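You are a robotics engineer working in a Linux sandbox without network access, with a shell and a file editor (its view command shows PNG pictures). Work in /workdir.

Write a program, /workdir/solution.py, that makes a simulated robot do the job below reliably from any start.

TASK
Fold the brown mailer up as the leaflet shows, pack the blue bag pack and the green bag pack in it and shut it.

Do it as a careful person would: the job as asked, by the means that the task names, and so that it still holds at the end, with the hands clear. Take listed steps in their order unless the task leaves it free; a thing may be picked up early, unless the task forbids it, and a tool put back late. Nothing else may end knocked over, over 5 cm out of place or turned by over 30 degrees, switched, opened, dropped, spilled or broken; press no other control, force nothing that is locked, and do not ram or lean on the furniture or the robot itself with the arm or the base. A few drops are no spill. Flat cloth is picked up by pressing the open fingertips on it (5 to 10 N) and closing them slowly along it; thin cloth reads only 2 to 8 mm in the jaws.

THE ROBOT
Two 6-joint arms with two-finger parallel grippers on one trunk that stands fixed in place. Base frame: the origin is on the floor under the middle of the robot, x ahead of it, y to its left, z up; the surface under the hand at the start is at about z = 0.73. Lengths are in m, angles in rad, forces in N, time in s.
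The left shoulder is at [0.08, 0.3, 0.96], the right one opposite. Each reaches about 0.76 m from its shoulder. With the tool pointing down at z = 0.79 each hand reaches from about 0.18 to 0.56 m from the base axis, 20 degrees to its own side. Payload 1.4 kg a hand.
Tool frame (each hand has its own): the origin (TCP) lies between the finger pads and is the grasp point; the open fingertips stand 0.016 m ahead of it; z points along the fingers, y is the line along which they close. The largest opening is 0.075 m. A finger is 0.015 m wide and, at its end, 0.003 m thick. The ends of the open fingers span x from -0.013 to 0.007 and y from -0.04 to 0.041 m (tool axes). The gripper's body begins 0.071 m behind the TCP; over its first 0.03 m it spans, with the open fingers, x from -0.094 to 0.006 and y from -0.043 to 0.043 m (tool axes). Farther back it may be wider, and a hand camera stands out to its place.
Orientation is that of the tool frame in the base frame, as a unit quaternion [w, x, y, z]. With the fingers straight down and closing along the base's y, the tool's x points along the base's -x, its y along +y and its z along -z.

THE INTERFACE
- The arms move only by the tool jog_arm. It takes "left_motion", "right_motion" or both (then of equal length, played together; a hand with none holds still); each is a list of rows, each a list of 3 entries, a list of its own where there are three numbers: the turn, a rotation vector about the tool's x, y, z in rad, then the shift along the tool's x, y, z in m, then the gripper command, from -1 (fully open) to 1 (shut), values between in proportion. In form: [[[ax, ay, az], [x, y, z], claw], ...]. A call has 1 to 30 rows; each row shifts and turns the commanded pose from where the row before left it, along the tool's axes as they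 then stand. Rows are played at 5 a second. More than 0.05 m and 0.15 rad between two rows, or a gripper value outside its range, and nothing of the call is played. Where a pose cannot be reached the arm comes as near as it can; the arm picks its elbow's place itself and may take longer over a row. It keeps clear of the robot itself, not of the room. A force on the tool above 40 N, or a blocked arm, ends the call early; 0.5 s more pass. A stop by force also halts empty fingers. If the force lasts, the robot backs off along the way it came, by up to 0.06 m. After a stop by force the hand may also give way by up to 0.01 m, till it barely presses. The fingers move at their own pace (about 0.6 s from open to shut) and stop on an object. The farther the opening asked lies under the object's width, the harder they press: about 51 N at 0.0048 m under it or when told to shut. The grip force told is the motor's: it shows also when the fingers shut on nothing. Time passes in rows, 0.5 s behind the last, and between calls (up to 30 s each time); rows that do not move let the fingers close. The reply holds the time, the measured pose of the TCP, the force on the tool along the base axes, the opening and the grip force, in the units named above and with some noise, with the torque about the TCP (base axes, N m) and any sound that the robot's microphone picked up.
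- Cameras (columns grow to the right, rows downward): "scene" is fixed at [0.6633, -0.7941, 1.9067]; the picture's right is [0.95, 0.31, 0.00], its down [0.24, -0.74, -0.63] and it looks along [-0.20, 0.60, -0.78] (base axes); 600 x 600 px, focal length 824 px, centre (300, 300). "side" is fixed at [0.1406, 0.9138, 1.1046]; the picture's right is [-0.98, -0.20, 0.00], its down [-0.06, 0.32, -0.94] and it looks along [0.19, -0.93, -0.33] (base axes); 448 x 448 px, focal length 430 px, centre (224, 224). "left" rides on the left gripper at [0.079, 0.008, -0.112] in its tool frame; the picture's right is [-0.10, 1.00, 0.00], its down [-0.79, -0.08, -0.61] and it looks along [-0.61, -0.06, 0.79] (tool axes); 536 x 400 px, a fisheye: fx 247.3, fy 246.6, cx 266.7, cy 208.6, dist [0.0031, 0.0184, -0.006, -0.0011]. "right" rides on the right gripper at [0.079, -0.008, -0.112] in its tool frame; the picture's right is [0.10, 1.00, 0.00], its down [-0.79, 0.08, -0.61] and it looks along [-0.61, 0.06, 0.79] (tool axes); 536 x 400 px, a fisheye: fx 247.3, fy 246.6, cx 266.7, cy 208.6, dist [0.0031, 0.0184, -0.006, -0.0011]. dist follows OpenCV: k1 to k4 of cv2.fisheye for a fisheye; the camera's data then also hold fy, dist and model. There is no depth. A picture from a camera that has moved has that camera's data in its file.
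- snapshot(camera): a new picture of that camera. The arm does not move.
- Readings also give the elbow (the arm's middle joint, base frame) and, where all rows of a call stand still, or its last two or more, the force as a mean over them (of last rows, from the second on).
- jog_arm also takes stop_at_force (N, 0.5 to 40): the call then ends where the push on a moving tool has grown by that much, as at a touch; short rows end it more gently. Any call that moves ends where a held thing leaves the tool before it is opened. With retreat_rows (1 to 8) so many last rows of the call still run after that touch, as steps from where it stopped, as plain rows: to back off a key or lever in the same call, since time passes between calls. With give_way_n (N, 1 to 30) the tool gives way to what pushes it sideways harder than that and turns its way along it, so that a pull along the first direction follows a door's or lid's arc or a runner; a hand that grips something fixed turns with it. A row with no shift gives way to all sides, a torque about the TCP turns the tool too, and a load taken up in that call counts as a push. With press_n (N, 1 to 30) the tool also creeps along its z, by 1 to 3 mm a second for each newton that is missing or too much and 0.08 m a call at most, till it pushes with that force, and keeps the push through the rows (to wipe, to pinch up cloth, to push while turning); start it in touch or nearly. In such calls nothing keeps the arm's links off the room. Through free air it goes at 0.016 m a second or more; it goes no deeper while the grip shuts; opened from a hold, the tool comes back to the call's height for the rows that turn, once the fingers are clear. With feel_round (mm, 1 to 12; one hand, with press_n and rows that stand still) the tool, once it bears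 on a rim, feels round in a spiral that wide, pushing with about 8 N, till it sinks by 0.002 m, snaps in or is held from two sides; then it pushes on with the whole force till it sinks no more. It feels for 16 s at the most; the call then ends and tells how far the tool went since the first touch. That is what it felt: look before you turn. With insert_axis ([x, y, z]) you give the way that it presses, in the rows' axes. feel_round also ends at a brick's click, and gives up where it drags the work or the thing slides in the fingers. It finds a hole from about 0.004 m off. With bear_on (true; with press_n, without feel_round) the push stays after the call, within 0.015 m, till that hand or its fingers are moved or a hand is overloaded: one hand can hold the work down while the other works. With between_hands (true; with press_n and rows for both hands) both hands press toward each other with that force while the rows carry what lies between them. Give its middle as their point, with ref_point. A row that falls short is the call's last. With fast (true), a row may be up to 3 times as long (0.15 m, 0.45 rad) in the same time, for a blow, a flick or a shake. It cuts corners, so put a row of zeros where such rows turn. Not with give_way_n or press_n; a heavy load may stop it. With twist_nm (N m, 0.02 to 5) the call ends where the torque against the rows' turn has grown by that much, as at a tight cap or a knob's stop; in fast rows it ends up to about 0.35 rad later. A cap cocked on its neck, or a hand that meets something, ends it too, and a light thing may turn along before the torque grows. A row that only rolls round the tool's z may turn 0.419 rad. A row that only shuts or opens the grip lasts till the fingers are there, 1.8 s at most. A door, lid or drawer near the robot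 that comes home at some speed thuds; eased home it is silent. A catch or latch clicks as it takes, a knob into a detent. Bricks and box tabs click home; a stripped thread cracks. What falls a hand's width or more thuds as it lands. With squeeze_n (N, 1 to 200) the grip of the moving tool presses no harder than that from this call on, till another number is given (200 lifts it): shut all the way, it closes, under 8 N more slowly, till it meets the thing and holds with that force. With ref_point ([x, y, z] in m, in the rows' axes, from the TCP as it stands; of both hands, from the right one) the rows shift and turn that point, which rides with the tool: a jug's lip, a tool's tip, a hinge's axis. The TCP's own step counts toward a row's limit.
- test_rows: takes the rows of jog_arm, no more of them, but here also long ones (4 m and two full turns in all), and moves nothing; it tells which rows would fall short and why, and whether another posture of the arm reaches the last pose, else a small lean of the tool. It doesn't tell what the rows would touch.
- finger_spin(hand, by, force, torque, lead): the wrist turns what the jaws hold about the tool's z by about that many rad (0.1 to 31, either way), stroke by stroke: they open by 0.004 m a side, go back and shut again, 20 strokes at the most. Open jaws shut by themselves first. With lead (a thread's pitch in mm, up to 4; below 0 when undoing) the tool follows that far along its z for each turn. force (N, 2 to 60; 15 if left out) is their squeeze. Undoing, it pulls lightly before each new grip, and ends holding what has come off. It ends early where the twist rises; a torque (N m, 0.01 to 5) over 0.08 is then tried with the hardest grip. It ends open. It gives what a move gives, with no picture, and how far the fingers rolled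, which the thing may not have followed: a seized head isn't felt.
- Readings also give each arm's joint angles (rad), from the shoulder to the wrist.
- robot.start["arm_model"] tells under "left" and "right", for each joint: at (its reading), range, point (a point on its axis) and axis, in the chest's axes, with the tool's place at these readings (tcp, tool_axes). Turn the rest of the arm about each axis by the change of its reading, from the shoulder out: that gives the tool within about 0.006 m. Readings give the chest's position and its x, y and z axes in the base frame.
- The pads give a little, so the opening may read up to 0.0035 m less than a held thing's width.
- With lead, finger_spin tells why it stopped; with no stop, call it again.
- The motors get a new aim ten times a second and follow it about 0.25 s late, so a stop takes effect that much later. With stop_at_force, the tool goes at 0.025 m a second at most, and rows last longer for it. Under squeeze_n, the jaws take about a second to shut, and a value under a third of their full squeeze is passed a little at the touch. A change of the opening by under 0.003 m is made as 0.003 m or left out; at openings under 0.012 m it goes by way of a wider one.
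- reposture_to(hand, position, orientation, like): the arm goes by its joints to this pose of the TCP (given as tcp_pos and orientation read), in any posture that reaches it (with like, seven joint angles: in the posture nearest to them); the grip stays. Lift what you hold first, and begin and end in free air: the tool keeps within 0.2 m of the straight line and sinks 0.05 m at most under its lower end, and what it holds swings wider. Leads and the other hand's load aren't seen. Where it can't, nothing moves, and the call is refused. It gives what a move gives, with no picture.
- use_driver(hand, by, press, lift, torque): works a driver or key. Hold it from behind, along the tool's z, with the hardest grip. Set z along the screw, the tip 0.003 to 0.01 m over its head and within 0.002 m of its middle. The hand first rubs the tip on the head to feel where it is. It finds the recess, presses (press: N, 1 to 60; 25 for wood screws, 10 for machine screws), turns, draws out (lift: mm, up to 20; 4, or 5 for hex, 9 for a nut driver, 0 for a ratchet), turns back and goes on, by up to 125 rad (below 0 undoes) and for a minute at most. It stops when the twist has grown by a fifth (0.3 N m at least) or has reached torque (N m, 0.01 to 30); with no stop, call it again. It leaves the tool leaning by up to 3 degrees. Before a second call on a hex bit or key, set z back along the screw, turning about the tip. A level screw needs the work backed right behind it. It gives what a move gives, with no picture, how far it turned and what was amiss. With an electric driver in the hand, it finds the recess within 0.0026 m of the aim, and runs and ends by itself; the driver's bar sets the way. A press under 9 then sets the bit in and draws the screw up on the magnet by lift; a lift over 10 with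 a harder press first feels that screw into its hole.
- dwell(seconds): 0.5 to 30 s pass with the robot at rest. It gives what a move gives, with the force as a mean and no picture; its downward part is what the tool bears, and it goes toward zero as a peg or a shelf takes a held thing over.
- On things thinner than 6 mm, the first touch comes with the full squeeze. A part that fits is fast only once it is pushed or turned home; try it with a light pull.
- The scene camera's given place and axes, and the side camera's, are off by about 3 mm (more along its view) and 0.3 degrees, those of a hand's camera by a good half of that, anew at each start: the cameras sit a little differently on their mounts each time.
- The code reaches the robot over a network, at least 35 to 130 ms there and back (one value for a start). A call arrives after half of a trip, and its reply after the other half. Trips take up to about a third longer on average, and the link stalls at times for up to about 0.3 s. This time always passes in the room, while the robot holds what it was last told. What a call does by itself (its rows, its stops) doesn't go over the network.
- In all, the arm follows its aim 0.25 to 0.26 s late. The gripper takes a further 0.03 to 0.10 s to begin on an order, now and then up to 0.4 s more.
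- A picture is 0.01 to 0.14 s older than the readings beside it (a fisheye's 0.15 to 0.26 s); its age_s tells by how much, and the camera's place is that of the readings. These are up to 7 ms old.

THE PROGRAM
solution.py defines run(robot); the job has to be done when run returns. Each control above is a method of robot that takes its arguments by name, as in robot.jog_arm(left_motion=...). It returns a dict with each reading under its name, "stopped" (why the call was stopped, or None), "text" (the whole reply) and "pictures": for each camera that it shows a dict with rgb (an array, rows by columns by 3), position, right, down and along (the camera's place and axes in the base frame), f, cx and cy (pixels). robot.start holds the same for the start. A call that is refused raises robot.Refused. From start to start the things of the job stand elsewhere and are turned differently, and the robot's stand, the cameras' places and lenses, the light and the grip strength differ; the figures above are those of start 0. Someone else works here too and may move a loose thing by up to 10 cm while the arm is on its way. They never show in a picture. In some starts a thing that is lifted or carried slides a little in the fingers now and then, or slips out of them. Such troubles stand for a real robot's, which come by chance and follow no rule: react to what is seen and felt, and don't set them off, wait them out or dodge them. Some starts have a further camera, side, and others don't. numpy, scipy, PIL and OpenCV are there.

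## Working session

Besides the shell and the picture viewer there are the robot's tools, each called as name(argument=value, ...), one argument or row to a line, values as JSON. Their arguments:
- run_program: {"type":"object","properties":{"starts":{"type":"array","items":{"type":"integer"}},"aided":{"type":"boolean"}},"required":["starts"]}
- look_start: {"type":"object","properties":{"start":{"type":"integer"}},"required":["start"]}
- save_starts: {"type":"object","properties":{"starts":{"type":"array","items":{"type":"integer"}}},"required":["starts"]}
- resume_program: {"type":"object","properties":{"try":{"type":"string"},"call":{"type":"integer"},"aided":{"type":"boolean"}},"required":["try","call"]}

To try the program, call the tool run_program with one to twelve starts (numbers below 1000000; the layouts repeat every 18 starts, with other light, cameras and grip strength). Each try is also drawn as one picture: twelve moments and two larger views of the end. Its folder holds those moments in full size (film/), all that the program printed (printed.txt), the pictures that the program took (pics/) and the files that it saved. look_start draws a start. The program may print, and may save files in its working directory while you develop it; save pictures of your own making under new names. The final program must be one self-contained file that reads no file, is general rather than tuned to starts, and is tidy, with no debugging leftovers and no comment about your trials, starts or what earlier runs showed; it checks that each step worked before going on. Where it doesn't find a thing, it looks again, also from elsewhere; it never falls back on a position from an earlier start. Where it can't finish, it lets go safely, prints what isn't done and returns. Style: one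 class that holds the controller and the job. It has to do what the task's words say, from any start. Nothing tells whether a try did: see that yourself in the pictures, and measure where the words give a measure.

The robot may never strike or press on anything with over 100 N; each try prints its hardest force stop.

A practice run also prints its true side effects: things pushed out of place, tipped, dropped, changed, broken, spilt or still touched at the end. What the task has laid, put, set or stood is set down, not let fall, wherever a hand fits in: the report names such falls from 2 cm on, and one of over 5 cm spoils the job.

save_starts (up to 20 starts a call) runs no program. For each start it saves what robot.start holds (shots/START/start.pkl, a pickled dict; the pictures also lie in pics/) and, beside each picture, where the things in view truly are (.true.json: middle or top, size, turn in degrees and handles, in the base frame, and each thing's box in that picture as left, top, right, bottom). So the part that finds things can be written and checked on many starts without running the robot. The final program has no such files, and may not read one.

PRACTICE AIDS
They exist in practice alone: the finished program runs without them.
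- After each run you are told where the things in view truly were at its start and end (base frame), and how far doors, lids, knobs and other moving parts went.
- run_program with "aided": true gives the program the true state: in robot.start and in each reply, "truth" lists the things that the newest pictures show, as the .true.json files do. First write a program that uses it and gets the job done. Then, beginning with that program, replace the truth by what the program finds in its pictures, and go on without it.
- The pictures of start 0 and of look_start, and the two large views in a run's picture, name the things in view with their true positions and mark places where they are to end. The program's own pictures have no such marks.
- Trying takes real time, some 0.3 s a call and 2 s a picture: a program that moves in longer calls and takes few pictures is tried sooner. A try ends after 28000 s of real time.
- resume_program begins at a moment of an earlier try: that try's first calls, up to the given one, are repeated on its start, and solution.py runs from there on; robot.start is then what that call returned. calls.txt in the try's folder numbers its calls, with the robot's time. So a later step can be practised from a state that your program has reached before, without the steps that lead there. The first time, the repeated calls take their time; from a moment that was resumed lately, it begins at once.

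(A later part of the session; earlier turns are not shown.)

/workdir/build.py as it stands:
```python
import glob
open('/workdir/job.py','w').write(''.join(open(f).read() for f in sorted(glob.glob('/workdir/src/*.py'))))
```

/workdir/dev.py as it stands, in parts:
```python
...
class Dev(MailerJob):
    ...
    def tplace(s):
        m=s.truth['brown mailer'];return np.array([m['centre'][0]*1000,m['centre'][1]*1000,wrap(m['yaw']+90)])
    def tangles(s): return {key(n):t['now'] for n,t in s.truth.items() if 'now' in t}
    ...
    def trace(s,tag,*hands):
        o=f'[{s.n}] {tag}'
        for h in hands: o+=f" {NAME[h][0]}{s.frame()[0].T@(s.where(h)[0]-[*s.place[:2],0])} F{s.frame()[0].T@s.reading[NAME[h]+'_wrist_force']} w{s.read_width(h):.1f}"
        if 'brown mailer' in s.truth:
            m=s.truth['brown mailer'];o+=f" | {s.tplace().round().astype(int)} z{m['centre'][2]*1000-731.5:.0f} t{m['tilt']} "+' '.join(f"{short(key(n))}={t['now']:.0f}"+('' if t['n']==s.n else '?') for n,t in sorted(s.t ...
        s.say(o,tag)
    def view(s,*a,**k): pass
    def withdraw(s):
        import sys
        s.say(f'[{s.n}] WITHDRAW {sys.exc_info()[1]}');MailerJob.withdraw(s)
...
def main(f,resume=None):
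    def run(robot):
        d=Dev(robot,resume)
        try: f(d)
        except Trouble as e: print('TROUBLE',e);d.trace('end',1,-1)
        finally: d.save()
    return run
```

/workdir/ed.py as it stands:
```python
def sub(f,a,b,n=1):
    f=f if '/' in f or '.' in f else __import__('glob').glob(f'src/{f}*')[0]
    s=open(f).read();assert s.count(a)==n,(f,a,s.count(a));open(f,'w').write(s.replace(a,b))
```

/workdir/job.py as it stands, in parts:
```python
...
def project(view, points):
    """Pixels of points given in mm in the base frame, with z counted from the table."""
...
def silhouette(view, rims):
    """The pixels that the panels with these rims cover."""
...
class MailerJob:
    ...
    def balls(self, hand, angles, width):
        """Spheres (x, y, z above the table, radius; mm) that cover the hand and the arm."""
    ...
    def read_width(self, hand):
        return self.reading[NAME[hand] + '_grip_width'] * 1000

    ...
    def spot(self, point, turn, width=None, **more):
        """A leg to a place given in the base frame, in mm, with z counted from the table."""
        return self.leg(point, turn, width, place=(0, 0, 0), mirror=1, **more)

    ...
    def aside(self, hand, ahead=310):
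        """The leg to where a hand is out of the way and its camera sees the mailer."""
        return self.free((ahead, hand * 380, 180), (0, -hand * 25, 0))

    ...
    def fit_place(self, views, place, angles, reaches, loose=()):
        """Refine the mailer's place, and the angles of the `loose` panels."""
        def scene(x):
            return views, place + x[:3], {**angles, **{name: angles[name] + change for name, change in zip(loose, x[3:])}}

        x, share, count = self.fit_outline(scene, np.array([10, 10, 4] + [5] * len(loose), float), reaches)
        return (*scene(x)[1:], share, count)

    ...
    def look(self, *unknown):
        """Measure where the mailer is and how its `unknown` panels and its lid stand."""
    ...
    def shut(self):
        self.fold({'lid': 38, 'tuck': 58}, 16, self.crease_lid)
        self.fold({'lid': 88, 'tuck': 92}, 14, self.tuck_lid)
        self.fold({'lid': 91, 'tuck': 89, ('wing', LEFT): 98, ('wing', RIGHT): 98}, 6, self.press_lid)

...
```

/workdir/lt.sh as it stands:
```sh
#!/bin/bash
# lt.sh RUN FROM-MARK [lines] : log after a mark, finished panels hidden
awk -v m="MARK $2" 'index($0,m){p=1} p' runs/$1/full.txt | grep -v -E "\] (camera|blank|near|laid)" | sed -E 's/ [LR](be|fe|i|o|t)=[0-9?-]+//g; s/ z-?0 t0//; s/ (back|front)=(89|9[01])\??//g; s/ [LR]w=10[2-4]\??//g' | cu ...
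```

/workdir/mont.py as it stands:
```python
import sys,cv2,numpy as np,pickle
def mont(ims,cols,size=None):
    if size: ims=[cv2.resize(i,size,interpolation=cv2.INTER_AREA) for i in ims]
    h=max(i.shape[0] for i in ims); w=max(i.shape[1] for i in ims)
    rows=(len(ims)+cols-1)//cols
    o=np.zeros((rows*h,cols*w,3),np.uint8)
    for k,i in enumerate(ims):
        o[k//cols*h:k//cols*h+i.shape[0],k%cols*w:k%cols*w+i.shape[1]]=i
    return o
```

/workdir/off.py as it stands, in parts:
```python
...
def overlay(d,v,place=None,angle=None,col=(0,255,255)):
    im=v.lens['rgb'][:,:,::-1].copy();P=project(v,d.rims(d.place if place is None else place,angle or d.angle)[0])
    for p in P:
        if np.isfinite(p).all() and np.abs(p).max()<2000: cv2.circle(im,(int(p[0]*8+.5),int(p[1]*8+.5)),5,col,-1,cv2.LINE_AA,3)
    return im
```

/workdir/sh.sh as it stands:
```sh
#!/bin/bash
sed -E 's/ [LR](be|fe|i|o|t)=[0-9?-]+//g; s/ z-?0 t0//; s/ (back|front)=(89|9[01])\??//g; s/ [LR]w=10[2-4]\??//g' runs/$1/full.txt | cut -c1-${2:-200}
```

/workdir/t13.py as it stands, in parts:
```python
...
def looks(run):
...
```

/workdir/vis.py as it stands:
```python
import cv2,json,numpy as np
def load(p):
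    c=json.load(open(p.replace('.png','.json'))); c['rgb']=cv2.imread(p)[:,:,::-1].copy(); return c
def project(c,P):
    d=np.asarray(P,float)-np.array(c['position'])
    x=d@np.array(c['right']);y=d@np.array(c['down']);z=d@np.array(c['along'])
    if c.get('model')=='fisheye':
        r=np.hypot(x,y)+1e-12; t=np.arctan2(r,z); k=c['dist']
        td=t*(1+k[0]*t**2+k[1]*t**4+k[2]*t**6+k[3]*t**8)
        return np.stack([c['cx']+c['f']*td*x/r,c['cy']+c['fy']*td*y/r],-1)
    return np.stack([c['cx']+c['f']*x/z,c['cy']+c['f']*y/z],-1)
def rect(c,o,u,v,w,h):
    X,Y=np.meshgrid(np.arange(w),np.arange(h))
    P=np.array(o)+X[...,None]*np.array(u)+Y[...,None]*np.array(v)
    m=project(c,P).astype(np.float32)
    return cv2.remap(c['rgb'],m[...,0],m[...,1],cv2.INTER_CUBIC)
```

```bash
cd /workdir; ls runs | tail -20; cat off.py show.py; ./lt.sh 065_start35 green 40 220
```

```text
061_start23
061_start24
061_start25
061_start26
062_start24
063_start24
064_start27
064_start28
064_start29
064_start30
064_start31
064_start32
064_start33
064_start34
064_start35
065_start27
065_start28
065_start31
065_start32
065_start35
"""offline: rebuild views from a run's log"""
import build,pickle,glob,sys,time
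from dev import *
from mont import mont
class Rb: start=dict(pickle.load(open('/workdir/shots/14/start.pkl','rb')));Refused=Exception
def load(run):
    D=pickle.load(open(glob.glob(f'/workdir/runs/{run}*/log.pkl')[0],'rb'));d=MailerJob(Rb);d.links=D['links'];d.trace=d.report=lambda *a:None
    return d,{e['n']:e for e in D['log']}
def view(d,e,error=None):
    d.reading=e['r'];d.target=dict(e['target']);d.error=dict(error or e['error']);d.place=e['place'].copy();d.angle=dict(e['angle'])
    class R:
        def snapshot(camera): return {'pictures':{camera:e['cam']}}
    d.robot=R;return d.picture(e['c'])
def tplace(e):
    m=e['truth']['brown mailer'];return np.array([m['centre'][0]*1000,m['centre'][1]*1000,wrap(m['yaw']+90)])
def tangles(e): return {key(n):t['now'] for n,t in e['truth'].items() if 'now' in t}
def overlay(d,v,place=None,angle=None,col=(0,255,255)):
    im=v.lens['rgb'][:,:,::-1].copy();P=project(v,d.rims(d.place if place is None else place,angle or d.angle)[0])
    for p in P:
        if np.isfinite(p).all() and np.abs(p).max()<2000: cv2.circle(im,(int(p[0]*8+.5),int(p[1]*8+.5)),5,col,-1,cv2.LINE_AA,3)
    return im
import sys,glob,pickle,cv2,os
from mont import *
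# show.py cams [run] [from] [to] [cols] [scale]
run=sys.argv[2] if len(sys.argv)>2 and sys.argv[2]!='-' else sorted(glob.glob('runs/*'))[-1][5:]
a=int(sys.argv[3]) if len(sys.argv)>3 else 0;b=int(sys.argv[4]) if len(sys.argv)>4 else 10**6
cols=int(sys.argv[5]) if len(sys.argv)>5 else 4;sc=float(sys.argv[6]) if len(sys.argv)>6 else 0.75
from vis import project
D=pickle.load(open(f'runs/{run}/log.pkl','rb'));ims=[]
for e in D['log']:
    if e['kind']=='snap' and e['c'] in sys.argv[1].split(',') and a<=e['n']<=b:
        im=e['cam']['rgb'][:,:,::-1].copy()
        if e['c'] in('scene','side'):
            c=np.array(e['truth']['brown mailer']['centre'] if e.get('truth') else e['centre'])+[0,0,0.05];u=project(e['cam'],c);k=e['cam']['f']/np.linalg.norm(c-e['cam']['position'])
            z=536/(0.46*k);im=cv2.warpAffine(im,np.array([[z,0,268-z*u[0]],[0,z,200-z*u[1]]]),(536,400),flags=cv2.INTER_CUBIC)
        cv2.putText(im,str(e['n']),(5,25),0,0.9,(0,0,255),2);ims.append(cv2.resize(im,None,fx=sc,fy=sc,interpolation=cv2.INTER_AREA))
cv2.imwrite('v/a.png',mont(ims,cols));print(len(ims))
MARK green 324 t=933.5
[327] grip front wall r[-52.   48.3  39.5] F[-1.   4.5  5.8] w2.4 | [446 -36 -50]
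[332] look [418.7   5.4  -1.8] 0.80 179 err [ 4.7 -0.6  0.2] t0 lid=-0(-1)
[335] insist 3.0 -2.4 l[ 67.1 117.8 108.8] F[ 8.6  3.5 -2.6] w65.3 | [413   7  -1] z0 t1 Lw=15
[337] flat l[ 49.8  48.3 111.5] F[ 6.1  0.2 -1.5] w7.4 | [413   7  -1] Lw=172
[342] look [417.5   4.8  -1. ] 0.84 188 err [ 4.5 -2.2  0. ] t0 lid=-1(-2)(104)
MARK fold_wing1 342 t=992.9
[348] look [418.6   4.4  -0.6] 0.81 359 err [ 5.6 -2.6  0.4] t0 lid=-0(-1)
[351] grip front wall l[-56.2  45.9  32.7] F[-3.8  2.9  1.4] w2.4 | [413   7   0]
[356] look [420.4   5.1   0.9] 0.93 226 err [7.4 1.1 0.9] t0 lid=1(-1)
[359] insist 3.0 0.0 r[ 70.  117.4 112.3] F[ 7.1  2.9 -2.4] w64.3 | [413   4   0] z0 t1 Rw=18
[361] flat r[ 52.5  50.6 113.6] F[ 6.5  0.7 -0.6] w6.7 | [413   4   0] Rw=172
[366] look [420.2   4.7   1. ] 0.94 210 err [7.2 0.7 1. ] t0 lid=1(-1)(104)
MARK fold_wing-1 366 t=1058.7
[374] look [429.1 -54.3 100.5] 0.74 348 err [ 5.1 -0.3 -0.5] t0 lid=2(-1)
[376] grip tuck flap r[ 50.8  30.9 197.5] F[0.9 1.6 5.8] w1.9 | [424 -54 100] lid=2
[378] tuck bent r[ 42.4  32.2 161.1] F[0.  2.4 9.5] w2.2 | [425 -60 100] z10 t12 lid=4 tuck=93
[384] look [429.7 -45.2  99.3] 0.77 373 err [4.7 1.8 0.3] t0 lid=4(0) tuck=-4(54)
[386] grip tuck flap r[ 50.3  28.5 195.5] F[0.6 0.7 1.9] w0.0 | [425 -47  99] tuck=54
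[386] WITHDRAW the tuck flap is not in the jaws
[402] look [ 416.1 -221.   144.2] 0.86 288 err [ 5.1 -1.   1.2] t0 lid=5(1) tuck=49(55)
MARK crease_tuck 402 t=1142.6
TIGHT 402 left -2.15 [ 1.14  2.47 -2.12  3.04  1.92  2.18] ['take_box', 'turn_box']
REACH 402 left 6 39 [-0.2   0.71  1.05  1.62  1.33 -0.01]
[402] WITHDRAW reach
[418] look [ 415.9 -219.5  143.6] 0.94 290 err [4.9 0.5 0.6] t0 lid=5(1) tuck=48(55)
TIGHT 418 left -2.14 [ 1.15  2.46 -2.1   3.03  1.93  2.17] ['take_box', 'turn_box']
REACH 418 left 6 39 [-0.2   0.71  1.05  1.61  1.33 -0.01]
[418] WITHDRAW reach
[434] look [ 416.1 -218.9  143.7] 0.93 291 err [5.1 1.1 0.7] t0 lid=5(1) tuck=48(55)
TIGHT 434 left -2.14 [ 1.14  2.46 -2.1   3.03  1.93  2.17] ['take_box', 'turn_box']
REACH 434 left 6 39 [-0.2   0.71  1.05  1.61  1.33 -0.01]
[434] WITHDRAW reach
[450] look [ 414.3 -222.7  143.9] 0.82 288 err [ 3.3 -2.7  0.9] t0 lid=5(1) tuck=48(55)
TIGHT 450 left -2.15 [ 1.15  2.47 -2.12  3.04  1.92  2.17] ['take_box', 'turn_box']
REACH 450 left 6 39 [-0.2   0.71  1.05  1.62  1.33 -0.01]
[450] WITHDRAW reach
[466] look [ 415.7 -219.9  143.7] 0.91 290 err [4.7 0.1 0.7] t0 lid=5(1) tuck=48(55)
TIGHT 466 left -2.14 [ 1.14  2.47 -2.1   3.03  1.93  2.17] ['take_box', 'turn_box']
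REACH 466 left 6 39 [-0.2   0.71  1.05  1.61  1.33 -0.01]
```

```bash
cd /workdir; cat > t14.py <<'EOF'
"""tuck scores after crease_tuck"""
from t13 import *
for run in sys.argv[1:]:
    d,L=looks(run)
    for n,es,l in L:
        if 'tuck=' not in l: continue
        T=tangles(es[-1])
        if T.get('lid',0)>15 : continue
        views=[view(d,x) for x in es];A={**d.angle};pl=d.fit_place(views,d.place,A,(14,10,7))[0]
        def area(a):
            rims=d.rims(pl,{**A,'tuck':a})[0]
            return [(silhouette(v,rims)*v.card).sum()*(np.linalg.norm(v.origin-rims[0])/v.lens['f'])**2 for v in views]
        S=np.array([area(a) for a in (0,16,32,48,54,64,80,104)]);S-=S[4]
        print(run,n,f"{T['tuck']:.0f}",S.sum(1).round().astype(int),'a0',S[0].round().astype(int),flush=True)
EOF
python t14.py 065_start35 065_start27 065_start28 065_start31 065_start32 064_start29 064_start30 064_start33 064_start34 061_start18 061_start19 061_start20 061_start21 061_start22 2>&1 | head -40; python show.py scene,left,right 065_start35 382 384 3 0.9
```

```text
065_start35 384 54 [  2399   1915   1785   1535      0  -3911  -9110 -15203] a0 [  -84 -1354  3837]
065_start35 402 55 [6498 5983 4159 1046    0  813 1125  498] a0 [   0 1142 5356]
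065_start35 418 55 [-8528 -6062 -3485   297     0 -2412 -6434 -9156] a0 [-2023 -2463 -4042]
065_start35 434 55 [ -8863  -6183  -3747    217      0  -2564  -6682 -10139] a0 [-2022 -2400 -4441]
065_start35 450 55 [-8163 -5810 -3240   154     0 -2264 -6402 -9577] a0 [-2101 -2330 -3732]
065_start35 466 55 [-8578 -6044 -3655   193     0 -2351 -6270 -8472] a0 [-2044 -2241 -4293]
065_start35 482 55 [-8254 -6049 -3404   168     0 -2393 -6610 -9995] a0 [-1965 -2597 -3692]
065_start27 433 55 [ -8791  -7113  -3924   -426      0  -2983  -8116 -13471] a0 [-4424 -4196  -171]
065_start28 374 48 [  1903   1858   2430   1482      0  -3551  -8880 -14635] a0 [-384  236 2052]
065_start31 414 54 [ -3716  -2241     96   1587      0  -3789  -8819 -14634] a0 [-5966  -869  3120]
065_start32 369 54 [ -3900  -2692   -243   1046      0  -3321  -9154 -17118] a0 [-3356 -3047  2503]
064_start29 378 54 [ -3227  -1471    161    937      0  -3459  -9773 -18166] a0 [-3466 -3029  3268]
064_start30 419 54 [ -9475  -8536  -5843  -1715      0   -939  -6146 -11919] a0 [-3644 -4026 -1804]
064_start33 405 54 [ -5545  -3618  -1172    267      0  -3040  -9653 -18039] a0 [-3380 -1637  -527]
064_start34 378 54 [ -6752  -4090   -625   1592      0  -3815  -8997 -14520] a0 [-6852 -2302  2402]
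061_start18 387 53 [ -7832  -5901  -3334   -612      0  -3382 -10260 -19063] a0 [-2938 -2548 -2346]
061_start19 373 49 [ -9473  -7524  -3655    661      0  -3597  -8740 -14473] a0 [-7360 -2977   863]
061_start20 377 53 [ -2493  -1515   -567    859      0  -4046 -11065 -20521] a0 [-1278 -2560  1344]
061_start21 410 54 [   383    393    880   1144      0  -3602  -8914 -14454] a0 [    0 -2594  2977]
061_start22 367 53 [ -1300  -1378   -395    741      0  -3388  -8448 -14342] a0 [  -65 -2941  1706]
3
```

View /workdir/v/a.png

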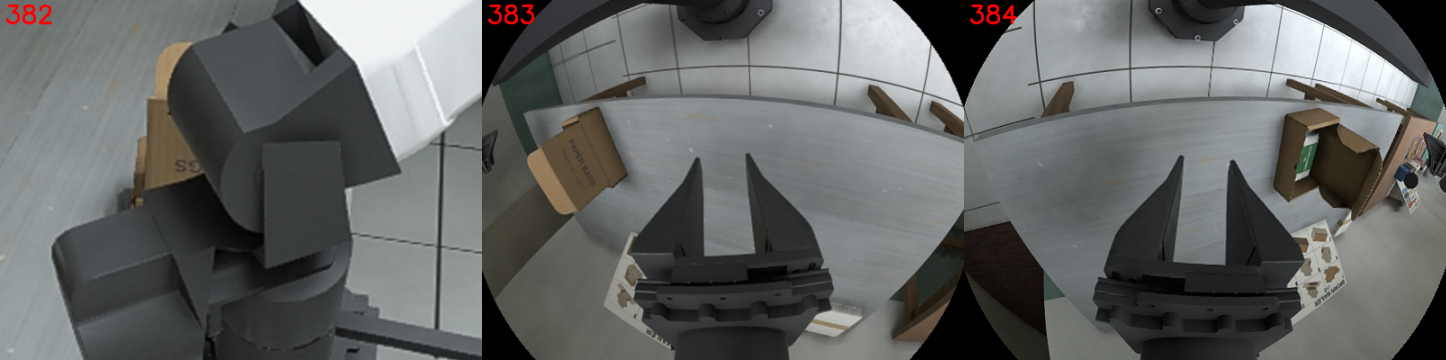

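```bash
cd /workdir; nproc; free -g | head -2; df -h . | tail -1; cat ed.py; grep MARK runs/065_start27/full.txt
```

```text
2
               total        used        free      shared  buff/cache   available
Mem:               3           0           1           0           1           3
/dev/vda        252G  7.6G   74G  10% /
def sub(f,a,b,n=1):
    f=f if '/' in f or '.' in f else __import__('glob').glob(f'src/{f}*')[0]
    s=open(f).read();assert s.count(a)==n,(f,a,s.count(a));open(f,'w').write(s.replace(a,b))
MARK ready 115 t=236.7
MARK start_front_wall 163 t=330.4
MARK start_back_wall 176 t=387.4
MARK stand_back_wall 198 t=492.1
MARK fold_ear1-1 213 t=547.5
MARK fold_ear11 227 t=633.7
MARK fold_ear-1-1 248 t=697.3
MARK fold_ear-11 255 t=740.7
MARK roll_side-1 276 t=783.5
MARK roll_side1 305 t=834.9
MARK blue 337 t=898.1
MARK green 373 t=972.7
MARK fold_wing1 391 t=1030.6
MARK fold_wing-1 415 t=1095.0
MARK crease_tuck 433 t=1152.2
MARK crease_lid 443 t=1182.8
MARK tuck_lid 458 t=1218.4
MARK press_lid 465 t=1250.9
```

```bash
cd /workdir; python - <<'EOF'
from ed import sub
sub('2',"""        view.card = np.float32(np.clip((view.warmth - table - 0.075) / 0.025, -1, 1) * view.clear)
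""","""        view.card = np.float32(np.clip((view.warmth - table - 0.075) / 0.025, -1, 1) * view.clear)
        view.proof = np.minimum(view.card, bench)
""")
sub('2',"""area = sum((silhouette(view, rims) * view.card).sum() *""","""area = sum((silhouette(view, rims) * view.proof).sum() *""")
sub('2',"""        \"\"\"The folds at which a panel best explains the card seen; where several do, the nearest to the known ones.\"\"\"""",
"""        \"\"\"The folds at which a panel best explains the card seen; where several do, the nearest to the known ones.

        Only against the table does a brown pixel prove card: the room behind it may be brown too.\"\"\"""")
EOF
cat > t14.py <<'EOF'
"""tuck scores after crease_tuck, and just before it"""
from t13 import *
for run in sys.argv[1:]:
    d,L=looks(run)
    for n,es,l in L:
        T=tangles(es[-1])
        if T.get('lid',0)>15 or T.get(('wing',-1),0)<80 or abs(tplace(es[-1])[2])<60: continue
        views=[view(d,x) for x in es];A={**d.angle};pl=d.fit_place(views,d.place,A,(14,10,7))[0]
        def area(a):
            rims=d.rims(pl,{**A,'tuck':a})[0]
            return [(silhouette(v,rims)*v.proof).sum()*(np.linalg.norm(v.origin-rims[0])/v.lens['f'])**2 for v in views]
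        S=np.array([area(a) for a in (0,16,32,48,54,64,80,104)]);S-=S[4]
        print(run,n,f"{T['tuck']:.0f}",S.sum(1).round().astype(int),'a0',S[0].round().astype(int),flush=True)
EOF
python t14.py 065_start35 065_start27 065_start28 065_start31 065_start32 064_start29 064_start30 064_start33 064_start34 061_start18 061_start19 061_start20 061_start21 061_start22 2>&1 | head -40
```

```text
065_start35 374 -0 [  68 -349 -413 -153    0  221   13 -273] a0 [-25 -81 175]
065_start35 384 54 [-3228 -3110 -1988  -212     0  -183  -519  -809] a0 [  -84 -2207  -937]
065_start35 402 55 [-1695 -1369  -942  -430     0  1998  4011  6311] a0 [    0 -1293  -402]
065_start35 418 55 [-5792 -4276 -2926  -225     0  -128  -184  1563] a0 [-1008 -2337 -2447]
065_start35 434 55 [-6076 -4278 -3033  -231     0  -237  -390  1016] a0 [ -987 -2331 -2759]
065_start35 450 55 [-5559 -4150 -2788  -260     0   -89  -180  1192] a0 [-1008 -2158 -2393]
065_start35 466 55 [-5783 -4143 -2959  -264     0  -145  -139  1862] a0 [ -991 -2171 -2621]
065_start35 482 55 [-5509 -4268 -2902  -291     0  -135  -250  1070] a0 [ -957 -2412 -2139]
065_start27 423 -0 [-1497 -1298 -1081  -428     0    88   200   404] a0 [-1335  -442   281]
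065_start27 433 55 [-10977  -9102  -5624  -1240      0    182     99    338] a0 [-4424 -4223 -2330]
065_start28 364 -1 [ 154  -85 -153  -85    0   80  174  332] a0 [  0  26 127]
065_start28 374 48 [-3738 -3230 -1731  -214     0    15   -47   112] a0 [ -384 -1703 -1651]
065_start31 404 -0 [-4496 -3575 -2207  -141     0    39    66   182] a0 [-4710   -85   299]
065_start31 414 54 [-9475 -7355 -3923  -174     0  -124  -249  -199] a0 [-5966 -2233 -1276]
065_start32 359 -0 [4195 2199  608  -33    0  211 1035 3676] a0 [4254 -222  163]
065_start32 369 54 [-8328 -6616 -3272  -348     0   174  -520 -2923] a0 [-3356 -3511 -1461]
064_start29 368 0 [3581 1418  214  -41    0  387 1499 3637] a0 [3406  -41  216]
064_start29 378 54 [-7893 -5718 -3057  -451     0   -95 -1139 -3864] a0 [-3466 -3470  -957]
064_start30 409 -0 [-2197 -1803  -907  -247     0   147   152   200] a0 [-1595  -643    41]
064_start30 419 54 [-11040  -9794  -6574  -1748      0   1227   1165   1258] a0 [-3644 -3940 -3456]
064_start33 395 -0 [3465 1438  233  -14    0  314 1418 1759] a0 [3359   48   58]
064_start33 405 54 [-8748 -6531 -3414  -667     0   -85 -1448 -4288] a0 [-3380 -2547 -2821]
064_start34 368 0 [6710 4566 1936   37    0 -133 -138   28] a0 [6569   -4  145]
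064_start34 378 54 [-11309  -8555  -4237    -86      0   -140   -293   -214] a0 [-6852 -3048 -1409]
061_start18 377 -1 [3025 1294   88 -179    0  501 1600 -342] a0 [2834  -20  211]
061_start18 387 53 [-9753 -7550 -4510 -1110     0  -316 -2059 -5222] a0 [-2938 -3022 -3792]
061_start19 363 -1 [6356 4662 2201  -77    0  127  179  210] a0 [6377 -260  239]
061_start19 373 49 [-13082 -10664  -6095   -557      0    -44    -98     -3] a0 [-7360 -3443 -2279]
061_start20 367 -0 [ 1083  -516 -1001  -446     0  1090   233 -3622] a0 [906 -50 227]
061_start20 377 53 [-6611 -5107 -3300  -416     0  -579 -2469 -6220] a0 [-1278 -3324 -2009]
061_start21 400 -1 [177  59 -11  12   0   0  97 256] a0 [  0  -5 182]
061_start21 410 54 [-4269 -3933 -2442  -336     0   -88  -207  -146] a0 [    0 -3127 -1142]
061_start22 357 -0 [325  44 -67 -58   0 156 275 275] a0 [126 -47 245]
061_start22 367 53 [-5355 -4950 -3116  -523     0    21     5  -179] a0 [  -65 -3465 -1824]
```

```bash
cd /workdir; cat > t15.py <<'EOF'
from t13 import *
ims=[]
for a in sys.argv[1:]:
    run,n=a.split(':');d,L=looks(run)
    for m,es,l in L:
        if m==int(n):
            v=view(d,es[0]);im=overlay(d,v,angle={**d.angle,**tangles(es[-1])});c=project(v,np.r_[d.place[:2],80]).astype(int)
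            pr=np.dstack([v.card*127+128]*3).astype(np.uint8)
            for x in (im,pr): ims.append(cv2.resize(x[max(c[1]-130,0):c[1]+130,max(c[0]-130,0):c[0]+130],(360,360)))
cv2.imwrite('v/a.png',mont(ims,4))
EOF
python t15.py 065_start31:404 065_start27:423 064_start30:409 065_start35:374
```

```text
(no output)
```

View /workdir/v/a.png

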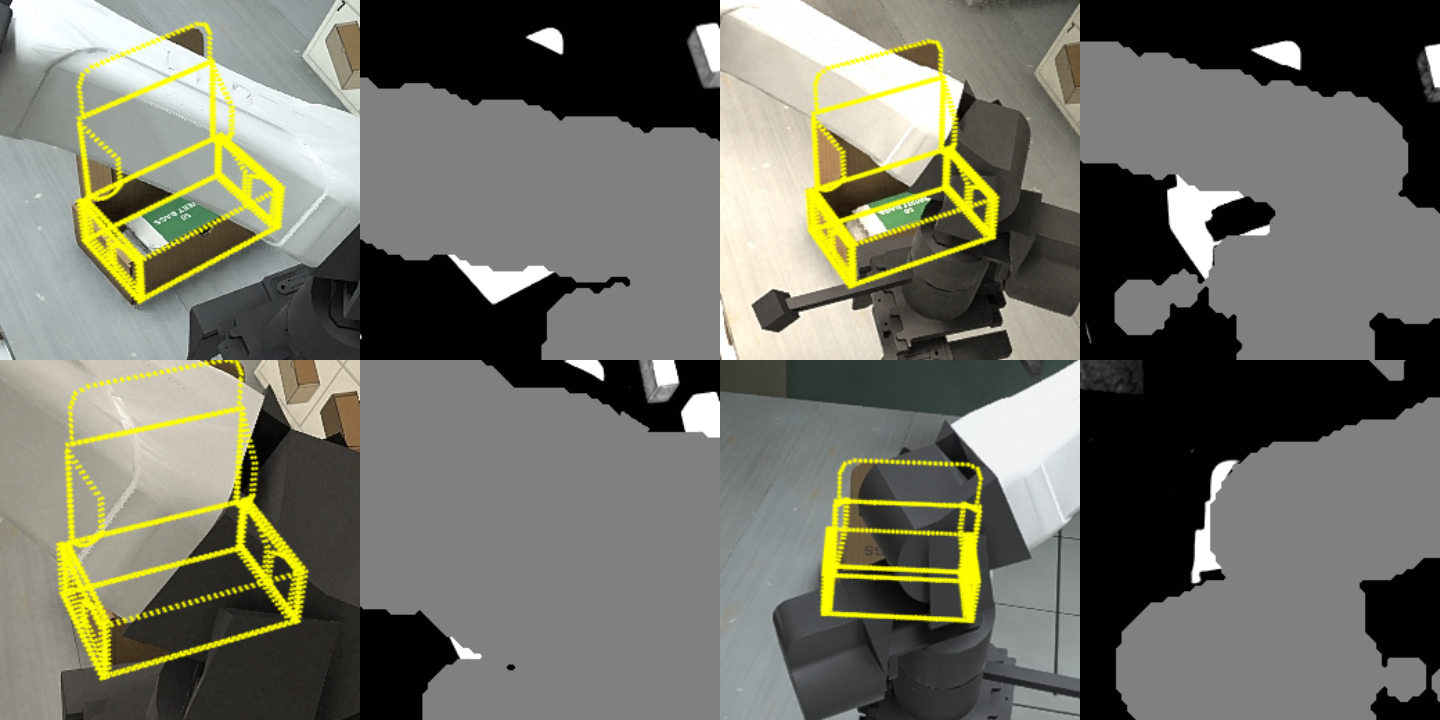

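```bash
cd /workdir; cat > t16.py <<'EOF'
"""jumps of things while no hand is near"""
import pickle,glob,sys,numpy as np,re
import build
from dev import *
for f in sorted(glob.glob('runs/06[145]*/log.pkl')):
    D=pickle.load(open(f,'rb'));L=D['log'];last={};o=[]
    for i,e in enumerate(L):
        for n in('brown mailer','blue bag pack','green bag pack'):
            t=e['truth'].get(n)
            if not t or t['n']!=e['n']: continue
            c=np.array(t['centre'])
            if n in last:
                c0,j=last[n]
                if np.linalg.norm((c-c0)[:2])>0.015:
                    near=min(np.linalg.norm((np.array(x['r'][h+'_tcp_pos'])-cc)*[1,1,2]) for x in L[max(j-1,0):i+1] for h in('left','right') for cc in(c,c0))
                    if near>0.17: o.append(f"{n[:5]}@{L[j]['n']}-{e['n']} t{e['r']['time_s']:.0f} d{np.linalg.norm(c-c0)*1000:.0f} near{near*1000:.0f}")
            last[n]=c,i
    print(f[5:16],*o,flush=True)
EOF
python t16.py | cut -c1-250; ls runs/065_start35
```

```text
061_start18
061_start19
061_start20
061_start21
061_start22 brown@47-48 t94 d69 near181
061_start23
061_start24 brown@393-394 t1096 d90 near285 blue @393-394 t1096 d90 near270 green@393-394 t1096 d90 near262 brown@397-398 t1101 d106 near285 blue @397-398 t1101 d108 near270 green@397-398 t1101 d114 near261
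061_start25
061_start26
064_start27
064_start28 brown@46-47 t93 d54 near178 brown@137-138 t362 d23 near171
064_start29
064_start30 brown@414-415 t1092 d20 near309
064_start31
064_start32
064_start33
064_start34
064_start35
065_start27
065_start28 brown@46-47 t93 d54 near178
065_start31
065_start32
065_start35 brown@397-398 t1141 d172 near424 blue @397-398 t1141 d160 near405 green@397-398 t1141 d158 near372
calls.txt
film
film.png
full.txt
log.pkl
pics
printed.txt
solution.py
state_blue.pkl
state_crease_tuck.pkl
state_fold_ear-1-1.pkl
state_fold_ear-11.pkl
state_fold_ear1-1.pkl
state_fold_ear11.pkl
state_fold_wing-1.pkl
state_fold_wing1.pkl
state_green.pkl
state_ready.pkl
state_roll_side-1.pkl
state_roll_side1.pkl
state_stand_back_wall.pkl
state_start_back_wall.pkl
state_start_front_wall.pkl
```

```bash
cd /workdir; python - <<'EOF'
from ed import sub
sub('2',"""        x, y, z, radius = balls[np.linalg.norm(balls[:, :3], axis=1) > balls[:, 3] + 5].T
        along = np.clip(rays @ [x, y, z], 0, None)
        hidden = (x ** 2 + y ** 2 + z ** 2 - along ** 2 < (radius + 3) ** 2).any(-1)
""","""        balls.reshape(2, -1, 4)[:, -14:, 3] += 20
        x, y, z, radius = balls[np.linalg.norm(balls[:, :3], axis=1) > balls[:, 3] + 5].T
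        along = np.clip(rays @ [x, y, z], 0, None)
        hidden = (x ** 2 + y ** 2 + z ** 2 - along ** 2 < (radius + 3) ** 2).any(-1)
""")
sub('1',"""            back = tip - 70 * R[:, 2] * (tip[2] < 160)
            for leg in (self.spot(tip, R, min(self.read_width(hand) + 22, 75), rows=4), self.spot(0.7 * tip + 0.3 * back, R, pace=7),
                        self.spot(back, R, 75, pace=7), self.spot((*back[:2], max(back[2], 150)), R), self.aside(hand)):
                with suppress(Trouble):
""","""            back = tip - 70 * R[:, 2] * (tip[2] < 160 or tip[1] * hand < 200)
            height = max(back[2], 150)
            legs = [self.spot(tip, R, min(self.read_width(hand) + 22, 75), rows=4), self.spot(0.7 * tip + 0.3 * back, R, pace=7),
                    self.spot(back, R, 75, pace=7), self.spot((*back[:2], height), R)]
            if back[1] * hand < 150 and self.angle['back'] > 60:
                legs += [self.spot((275, back[1], height + 20), (-hand * 65, 0, -10)), self.spot((275, hand * 150, 180), (-hand * 40,))]
            for leg in legs + [self.aside(hand)]:
                with suppress(Trouble):
""")
EOF
python build.py; cat dry3.py | head -60; cat dry.py | head -80
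```

```text
"""reach check of ear / wing / lid steps for many arms and box places"""
import build,pickle,glob
from dev import *
class Rb: start=dict(pickle.load(open('/workdir/shots/14/start.pkl','rb')));Refused=Exception
Rb.start.pop('truth',None)
def worst(d,f):
    w=[(9,)]
    def go(legs,rest=0,**k):
        for h,way in legs.items():
            for st in MailerJob.route(d,h,way if isinstance(way,list) else [way]):
                q=st[0];lo,hi=d.links[h]['range'].T;s=np.minimum(q-lo,hi-q);w.append((round(s.min(),2),NAME[h][0],int(s.argmin())+1));w.append((round(q[2]-.05,2),NAME[h][0],0));d.aim[h]=q
    d.go=go;d.wait=d.trace=d.snap=d.hold_box=d.check_grip=d.turn_box=lambda *a,**k:None;d.shortfall=lambda *a:0;d.read_width=lambda h:6
    for h in NAME: d.aim[h]=d.posture(h,d.aside(h))
    f();return min(w)
ds=[Dev(Rb,(r.split('/')[1],'ready')) for r in sorted(glob.glob('runs/06[14]*/state_ready.pkl'))]
def scan(tag,place,f,mirror=1,**ang):
    o=[]
    for d in ds:
        d.place=np.array(place,float);d.angle.update(back=89,lid=0,tuck=0);d.angle.update(ang);d.mirror=mirror;d.attempt=0;o.append(worst(d,lambda:f(d)))
    print(tag,place,sorted(o)[:3])
if __name__=='__main__':
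    for h in(1,-1):
        for yaw in(-3,3):
            for end in(-1,1): scan(f'ear {h} {end}',(438,0,yaw),lambda d:d.fold_ear(h,end),h,back=76)
            scan(f'wing {h}',(426,0,yaw),lambda d:d.fold_wing(h),h)
    for pl in((440,-50,100),(490,-50,100),(400,-50,100),(440,-120,100),(440,20,100),(440,-50,85),(440,-50,115)):
        scan('crease',pl,lambda d:d.crease_lid(),tuck=54);scan('tuck',pl,lambda d:d.tuck_lid(),lid=38,tuck=58)
"""dry run of solution.py: reach and clearances. dry.py [-v] [view indices]"""
import sys,build,types,pickle,cv2
import dev
from dev import *
from model import hand as handcloud,_cyl,draw,cKDTree
import model
OLD={'front':'fw','back':'bw','lid':'l','tuck':'tf'}
def oldang(a): return {(OLD.get(k) or (k if isinstance(k,str) else 'lr'[k[1]<0]+{'front ear':'fe','back ear':'be','outer':'ow','top':'wt','inner':'iw','wing':'lW'}[k[0]])):v for k,v in a.items()}
def armcloud(s,h,q):
    p,R,P,A=s.chain(s.links[h],q);P=P*1000;c=p*1000+R@[-44,0,-167];o=P[4]-c;o/=np.linalg.norm(o)
    return np.vstack([_cyl(c+o*25,c+o*95,33,10),_cyl(P[3]-A[3]*38,P[3]+A[3]*38,33,10),_cyl(P[3],c+o*45,25,10),_cyl(P[2]+(P[3]-P[2])*.2,P[3],32,12),_cyl(P[1],P[2],35,14)])/1000
def cloud(s,h,nominal=False):
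    q=(s.target if nominal else s.aim)[h];p0,R0=s.chain(s.links[h],q)[:2];p,R=(p0,R0) if nominal else s.true_pose(h,q)
    return np.vstack([handcloud(NAME[h],s.width[h])@R.T+p,(armcloud(s,h,q)-p0)@R0@R.T+p])
NF=2*len(model.FING);LOG=[];W={}
lead0=Dev.lead
def lead(s,h,*a):
    o=lead0(s,h,*a);W['i']=W.get('i',0)+1
    def low(k,v): W[k]=min(W.get(k,(9e9,)),v)
    lo,hi=s.links[h]['range'].T;m=np.minimum(s.aim[h]-lo,hi-s.aim[h]);low('lim',(round(m.min(),2),NAME[h][0],int(m.argmin())+1,W['i']))
    for nom in(False,True):
        a,b=cloud(s,h,nom),cloud(s,-h,nom);low('hands',(round(min(cKDTree(a).query(b[::2],distance_upper_bound=0.08)[0].min(),.08)*1000),W['i']))
        P=a[:-550];low('slab',(round(1000*np.linalg.norm(np.c_[P[:,0]-.166,np.abs(P[:,2]-.82)-.035,np.abs(P[:,1])-.43].clip(0),axis=1).min()),W['i']))
        if not nom: low('body',(round(a[NF:,2].min()*1000-730),W['i']));low('tips',(round(a[:NF,2].min()*1000-730),W['i']));low('far',(-round(a[a[:,2]<.95,0].max(initial=0)*1000),))
    if getattr(s,'watch',None):
        m,s.mirror=s.mirror,1;R,t=s.frame();s.mirror=m;c=(cloud(s,h)-t)@R*1000;c=c[np.abs(c).max(1)<300]
        if len(c):
            g=model.gap(np.c_[-c[:,1],c[:,0],c[:,2]-1.5],oldang(s.angle));n=min(s.watch,key=g.get);low('card',(round(g[n]),n,NAME[h][0],W['i']))
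    return o
def send(s,rows,options):
    s.n+=1
    for h in rows:
        q=np.zeros(7);q[JOINTS]=s.aim[h];s.reading[NAME[h]+'_joint angles']=q;s.reading[NAME[h]+'_grip_width']=max(s.width[h],2.5)/1000
    if W and ('-v' in sys.argv or W['hands'][0]<25 or W['lim'][0]<.2 or W['slab'][0]<25 or W['body'][0]<10 or W['tips'][0]<2 or W.get('card',(99,))[0]<10): print(f'  call {s.n} ({W.pop("i")}):',*[f'{k} {" ".join(map(str,v))};' for k,v in W.items()])
    W.clear()
def view(s,ang={},title='',tilt=0,**k):
    m,s.mirror=s.mirror,1;R,t=s.frame();s.mirror=m;ang=oldang({**s.angle,**ang});C=[(cloud(s,h)-t)@R*1000 for h in(1,-1)]
    if tilt: C=[(c-[-54,0,0])@rot([0,-tilt*DEG,0])+[-54,0,0] for c in C]
    for h,c in zip('lr',C):
        g=model.gap(np.c_[-c[:,1],c[:,0],c[:,2]-1.5],ang);g={n:round(float(v),1) for n,v in g.items() if v<10}
        if g: print('  view',len(LOG),title,h,g)
    LOG.append(draw(ang,C,title=title,**k))
Dev.say=lambda *a:None;Dev.lead=lead;Dev.send=send;Dev.view=view;Dev.DRY=True
Dev.trace=lambda s,t,*a:'-v' in sys.argv and print(s.n,t);Dev.mark=Dev.save=Dev.snap=lambda s,*a:None;Dev.cheat=lambda s,*a:None
Dev.wait=lambda s,t:setattr(s,'n',s.n+1)
carry0=Dev.carry
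def carry(s,*a,**k):
    w,s.watch=getattr(s,'watch',None),None;carry0(s,*a,**k);s.watch=w
Dev.carry=carry
class Rb:
    start=dict(pickle.load(open('shots/14/start.pkl','rb')));start.pop('truth',None);Refused=Exception
def probe(action,place,watch,angle={},state=('042_start16','rolled')):
    """worst values over an action"""
    d=Dev(Rb,state);d.place=np.array(place,float);d.depth=place[0]+25;d.watch=None
    d.angle.update({('outer',1):90,('top',1):80,('inner',1):100,('outer',-1):90,('top',-1):80,('inner',-1):100,'back':88,'lid':0,**angle})
    d.view=lambda a={},**k:None;d.out_of_reach=lambda r:None
    def snd(rows,options):
        for h in rows:
            q=np.zeros(7);q[JOINTS]=d.aim[h];d.reading[NAME[h]+'_joint angles']=q;d.reading[NAME[h]+'_grip_width']=max(d.width[h],2.5)/1000
    d.send=snd;d.park(1,-1);W.clear();d.watch=watch;action(d)
    return ' '.join(f'{k} {" ".join(map(str,v))};' for k,v in W.items() if k in('lim','slab','card','far'))
if __name__=='__main__':
    import solution
    solution.run(Rb)
    if LOG:
        a=[int(x) for x in sys.argv[1:] if x.isdigit()] or range(min(3,len(LOG)))
        cv2.imwrite('v/a.png',np.vstack([LOG[i] for i in a]))
```

```bash
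cd /workdir; cat > t16.py <<'EOF'
"""jumps of things while no hand is touching"""
import pickle,glob,sys,numpy as np,re
import build
from dev import *
for f in sorted(glob.glob(sys.argv[1]+'*/log.pkl')):
    D=pickle.load(open(f,'rb'));L=D['log'];last={};o=[]
    for i,e in enumerate(L):
        for n in('brown mailer','blue bag pack','green bag pack'):
            t=e['truth'].get(n)
            if not t or t['n']!=e['n']: continue
            c=np.array(t['centre'])
            if n in last:
                c0,j=last[n]
                if np.linalg.norm((c-c0)[:2])>0.015:
                    low=min(x['r'][h+'_tcp_pos'][2] for x in L[max(j-1,0):i+1] for h in('left','right'))
                    if low>0.775 and e['r']['time_s']<330: o.append(f"{n[:5]}@{L[j]['n']}-{e['n']} t{e['r']['time_s']:.0f} d{np.linalg.norm(c-c0)*1000:.0f} low{low*1000-730:.0f}")
            last[n]=c,i
    print(f[5:16],*o,flush=True)
EOF
python t16.py 'runs/0[56][1456]' | cut -c1-250
```

```text
051_start16
054_start16
055_start12
055_start2/
055_start3/ brown@46-47 t93 d22 low54 brown@52-53 t108 d33 low53
055_start9/ brown@40-41 t84 d36 low55 brown@44-45 t95 d26 low54 brown@48-49 t107 d23 low55 brown@104-105 t243 d21 low52
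056_start0/ brown@56-57 t116 d62 low52 brown@60-61 t131 d52 low53
056_start12 brown@47-48 t92 d68 low57 brown@51-52 t107 d58 low50 brown@55-56 t122 d24 low52
056_start16 brown@50-51 t101 d52 low56 brown@54-55 t114 d45 low57 brown@109-110 t250 d17 low50
056_start2/ brown@46-47 t98 d56 low52 brown@52-53 t113 d34 low47
056_start3/ brown@50-51 t98 d24 low54 brown@56-57 t113 d24 low53
056_start5/ brown@42-43 t85 d29 low50 brown@48-49 t100 d26 low50 brown@60-61 t130 d28 low49 brown@66-67 t144 d25 low48
056_start7/ green@37-38 t70 d74 low54 brown@52-53 t104 d23 low49
056_start9/ brown@44-45 t89 d38 low55 brown@48-49 t101 d22 low53 brown@52-53 t113 d22 low56 brown@108-109 t248 d22 low50
061_start18 green@36-37 t72 d78 low56 brown@51-52 t107 d81 low51 brown@55-56 t123 d31 low50
061_start19 brown@46-47 t99 d93 low51 brown@50-51 t114 d27 low52 brown@103-104 t244 d15 low48 brown@111-112 t260 d37 low47
061_start20 brown@49-50 t99 d57 low53 brown@53-54 t114 d29 low50
061_start21 brown@50-51 t96 d57 low56 brown@56-57 t110 d21 low56
061_start22 brown@47-48 t94 d69 low52 brown@51-52 t106 d28 low53 brown@103-104 t228 d19 low45
061_start23 brown@58-59 t115 d27 low53 brown@70-71 t154 d37 low52 brown@74-75 t166 d21 low52
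061_start24 blue @22-23 t47 d55 low81 brown@47-48 t91 d59 low57 brown@51-52 t106 d37 low55
061_start25 green@34-35 t69 d75 low54 brown@50-51 t106 d19 low52
061_start26
064_start27 brown@50-51 t95 d29 low53 brown@56-57 t111 d20 low53 brown@62-63 t125 d17 low51 brown@68-69 t140 d22 low52
064_start28 brown@46-47 t93 d54 low51
064_start29 brown@35-36 t73 d48 low52
064_start30 brown@64-65 t112 d69 low50 brown@74-75 t135 d59 low52 brown@84-85 t156 d22 low52
064_start31 brown@42-43 t86 d42 low50 brown@131-132 t272 d23 low47 brown@139-140 t289 d37 low46
064_start32 brown@44-45 t89 d19 low52
064_start33 brown@46-47 t99 d41 low51
064_start34 brown@46-47 t96 d50 low56 brown@50-51 t108 d41 low55
064_start35 brown@44-45 t91 d73 low54 brown@48-49 t104 d36 low51
065_start27 brown@50-51 t94 d30 low53 brown@56-57 t110 d18 low53 brown@62-63 t124 d18 low51 brown@68-69 t139 d21 low52 brown@157-158 t326 d21 low46
065_start28 brown@46-47 t93 d54 low52 brown@114-115 t249 d31 low46
065_start31 brown@42-43 t86 d42 low51 brown@131-132 t270 d19 low45 brown@139-140 t285 d34 low45
065_start32 brown@44-45 t89 d19 low51
065_start35 brown@44-45 t90 d73 low54 brown@48-49 t103 d34 low52
```

```bash
cd /workdir; python - <<'EOF'
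from ed import sub
sub('6',"> (25, 25, 12)).any()","> (25, 50, 12)).any()")
EOF
python build.py; cat > solution.py <<'EOF'
import sys; sys.path.insert(0,'/workdir')
from dev import *
def f(d):
    d.withdraw(); d.trace('withdrawn',1,-1); d.look('tuck'); d.angle['tuck']=np.clip(d.angle['tuck'],52,56); d.shut()
run=main(f,('065_start35',386))
EOF
```

```text
(no output)
```

resume_program(
  try="065_start35",
  call=386,
  aided=true,
)

```text
start 35: the program ran to its end; ended at 1251 s after 50 calls; force stops 0; side effects: none; picture: runs/066_start35/film.png
truly, at the start (base frame, m): brown mailer middle [0.479, 0.06, 0.731], turned -58.0 degrees; blue bag pack middle [0.534, 0.454, 0.738], turned -46.0 degrees; brown mailer inside top [0.483, 0.062, 0.733], turned -58.0 degrees; green bag pack middle [0.481, -0.23, 0.738], turned -61.0 degrees; brown mailer left front ear middle [0.35, 0.114, 0.731], turned to -0.0 degrees (shut 90.0, open 0.0); brown mailer left inner wall middle [0.38, 0.22, 0.731], turned to 0.0 degrees (shut 90.0, open 0.0); brown mailer left wall top middle [0.397, 0.193, 0.731], turned to 0.0 degrees (shut 90.0, open 0.0); brown mailer left outer wall middle [0.415, 0.165, 0.731], turned to -0.0 degrees (shut 90.0, open 0.0); brown mailer left back ear middle [0.489, 0.2, 0.731], turned to 0.0 degrees (shut 90.0, open 0.0); brown mailer front wall middle [0.409, 0.016, 0.731], turned to 0.0 degrees (shut 90.0, open 0.0); brown mailer back wall middle [0.551, 0.104, 0.731], turned to -0.0 degrees (shut 90.0, open 0.0); brown mailer left lid wing middle [0.566, 0.236, 0.731], turned to 0.0 degrees (shut 90.0, open 0.0); brown mailer right front ear middle [0.469, -0.08, 0.731], turned to -0.0 degrees (shut 90.0, open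 0.0)
truly, at the end (base frame, m): brown mailer middle [0.426, -0.072, 0.731], turned 14.0 degrees; blue bag pack middle [0.428, -0.072, 0.741], turned 16.0 degrees; brown mailer inside top [0.425, -0.069, 0.733], turned 14.0 degrees; green bag pack middle [0.432, -0.068, 0.758], turned -164.0 degrees; brown mailer left front ear middle [0.346, -0.124, 0.76], turned to 89.5 degrees (shut 90.0, open 0.0); brown mailer left wall top middle [0.338, -0.095, 0.791], turned to 80.9 degrees (shut 90.0, open 0.0); brown mailer left outer wall middle [0.335, -0.096, 0.761], turned to 89.6 degrees (shut 90.0, open 0.0); brown mailer left inner wall middle [0.342, -0.094, 0.763], turned to 98.3 degrees (shut 90.0, open 0.0); brown mailer front wall middle [0.439, -0.125, 0.761], turned to 89.4 degrees (shut 90.0, open 0.0); brown mailer left lid wing middle [0.351, -0.091, 0.767], turned to 103.2 degrees (shut 90.0, open 0.0); brown mailer tuck flap middle [0.438, -0.122, 0.76], turned to 88.1 degrees (shut 90.0, open 0.0); brown mailer left back ear middle [0.331, -0.066, 0.759], turned to 89.5 degrees (shut 90.0, open 0.0); brown mailer lid middle [0.425, -0.072, 0.788], turned to 91.5 degrees (shut 90.0, open 0.0); brown mailer right front ear middle [0.52, -0.08, 0.76], turned to 89.5 degrees (shut 90.0, open 0.0); brown mailer back wall middle [0.412, -0.021, 0.761], turned to 91.0 degrees (shut 90.0, open 0.0); brown mailer right wall top middle [0.513, -0.05, 0.791], turned to 81.0 degrees (shut 90.0, open 0.0)
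truly, parts that move: brown mailer left front ear turns from 90 (shut) to 0 (open) degrees: -0 at the start, -19.8 to 148.8 on the way, 89.5 at the end; brown mailer left inner wall turns from 90 (shut) to 0 (open) degrees: 0 at the start, 0 to 108.3 on the way, 98.3 at the end; brown mailer left wall top turns from 90 (shut) to 0 (open) degrees: 0 at the start, 0 to 95.9 on the way, 80.9 at the end; brown mailer left outer wall turns from 90 (shut) to 0 (open) degrees: -0 at the start, -0.7 to 90.5 on the way, 89.6 at the end; brown mailer left back ear turns from 90 (shut) to 0 (open) degrees: 0 at the start, -24.2 to 159.2 on the way, 89.5 at the end; brown mailer front wall turns from 90 (shut) to 0 (open) degrees: 0 at the start, 0 to 145.1 on the way, 89.4 at the end; brown mailer back wall turns from 90 (shut) to 0 (open) degrees: -0 at the start, -0.2 to 148 on the way, 91 at the end; brown mailer left lid wing turns from 90 (shut) to 0 (open) degrees: 0 at the start, -5 to 172 on the way, 103.2 at the end
```

```bash
cd /workdir; ./sh.sh 066_start35 170; head -30 runs/066_start35/calls.txt | cut -c1-150
```

```text
[386] WITHDRAW None
[400] withdrawn l[437.4  49.7 176.9] F[-0.6  3.1 -1.1] w74.9 r[-314.2  173.9  178.7] F[ 1.6  3.8 -2.1] w74.9 | [425 -47  99] tuck=54
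[404] look [428.4 -47.5  98.8] 0.66 283 err [ 3.4 -0.5 -0.2] t0 lid=4(0) tuck=121(54)
[407] insist 2.0 -1.7 r[-30.8   2.3 116.6] F[ 1.2 -0.5  3.2] w49.9 | [425 -47  99] lid=58 tuck=61
[409] lid bent r[-32.2   2.4 115.4] F[-0.1 -0.1  2.8] w49.9 | [425 -47  99] lid=58 tuck=61
[414] look [429.2 -46.4  98. ] 0.75 295 err [ 3.2 -1.4 -1. ] t0 lid=36(34) tuck=50(55)
MARK crease_lid 414 t=1181.4
[415] placed r[-13.    4.2 155. ] F[-1.1 -0.6  2.8] w49.9 l[57.   2.7 38.2] F[2.3 2.1 2.8] w0.0 | [427 -47  99] lid=35 tuck=56
[418] down -2.5 r[ -3.2  -3.7 121. ] F[-8.4  4.   5.3] w50.4 l[56.9  1.8 37.3] F[ 5.8 -1.1  1.5] w0.0 | [434 -49 101] z4 t4 lid=48 tuck=116
[419] down 1.6 r[-14.6  -5.  103.1] F[-5.1  0.4  4.7] w50.2 l[56.7  1.5 37.7] F[ 5.8 -0.1  1.6] w0.0 | [435 -47 100] lid=56 tuck=116
[420] down 2.1 r[-18.9  -4.8  87.7] F[-4.7 -0.5  5.7] w50.4 l[56.7  1.5 37.7] F[ 4.9 -1.   1.2] w0.0 | [435 -47 100] lid=66 tuck=116
[421] down 1.1 r[-19.3  -5.   75.2] F[-4.7 -0.9  4. ] w50.4 l[56.7  1.5 37.7] F[ 6.  -0.2  2.5] w0.0 | [435 -47 100] lid=73 tuck=116
[424] held r[-62.2  12.8  58.7] F[-1.9  4.1 15.6] w49.7 l[55.   2.6 37.9] F[ 0.3 -1.   2.2] w0.0 | [425 -73 105] lid=92 tuck=88
[429] look [429.3 -75.  103.5] 0.83 209 err [ 3.3 -3.  -0.5] t0 lid=97(92) tuck=92(88)
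MARK tuck_lid 429 t=1218.3
[431] pressed r[-26.6   6.1  60.9] F[ 0.6 -0.6  1.8] w0.0 | [426 -72 104] lid=92 tuck=88
[436] look [429.4 -73.2 104.2] 0.88 237 err [ 3.4 -1.2  0.2] t0 lid=92(92) tuck=89(88) Lw=98(103) Rw=98(103)
MARK press_lid 436 t=1251.0
1 2.6 s jog_arm
2 2.7 s snapshot
3 6.4 s jog_arm
4 6.5 s snapshot
5 10.4 s jog_arm
6 10.5 s snapshot
7 17.2 s jog_arm
8 17.4 s snapshot
9 21.1 s jog_arm
10 21.2 s snapshot
11 25.3 s jog_arm
12 25.4 s snapshot
13 28.9 s jog_arm
14 29.0 s snapshot
15 34.6 s jog_arm
16 34.7 s snapshot
17 38.6 s jog_arm
18 38.7 s snapshot
19 38.9 s snapshot
20 41.2 s jog_arm
21 41.3 s snapshot
22 44.5 s jog_arm
23 44.6 s snapshot
24 46.9 s jog_arm
25 47.0 s snapshot
26 49.1 s jog_arm
27 51.1 s jog_arm
28 54.4 s jog_arm
29 57.2 s jog_arm
30 57.3 s snapshot
```

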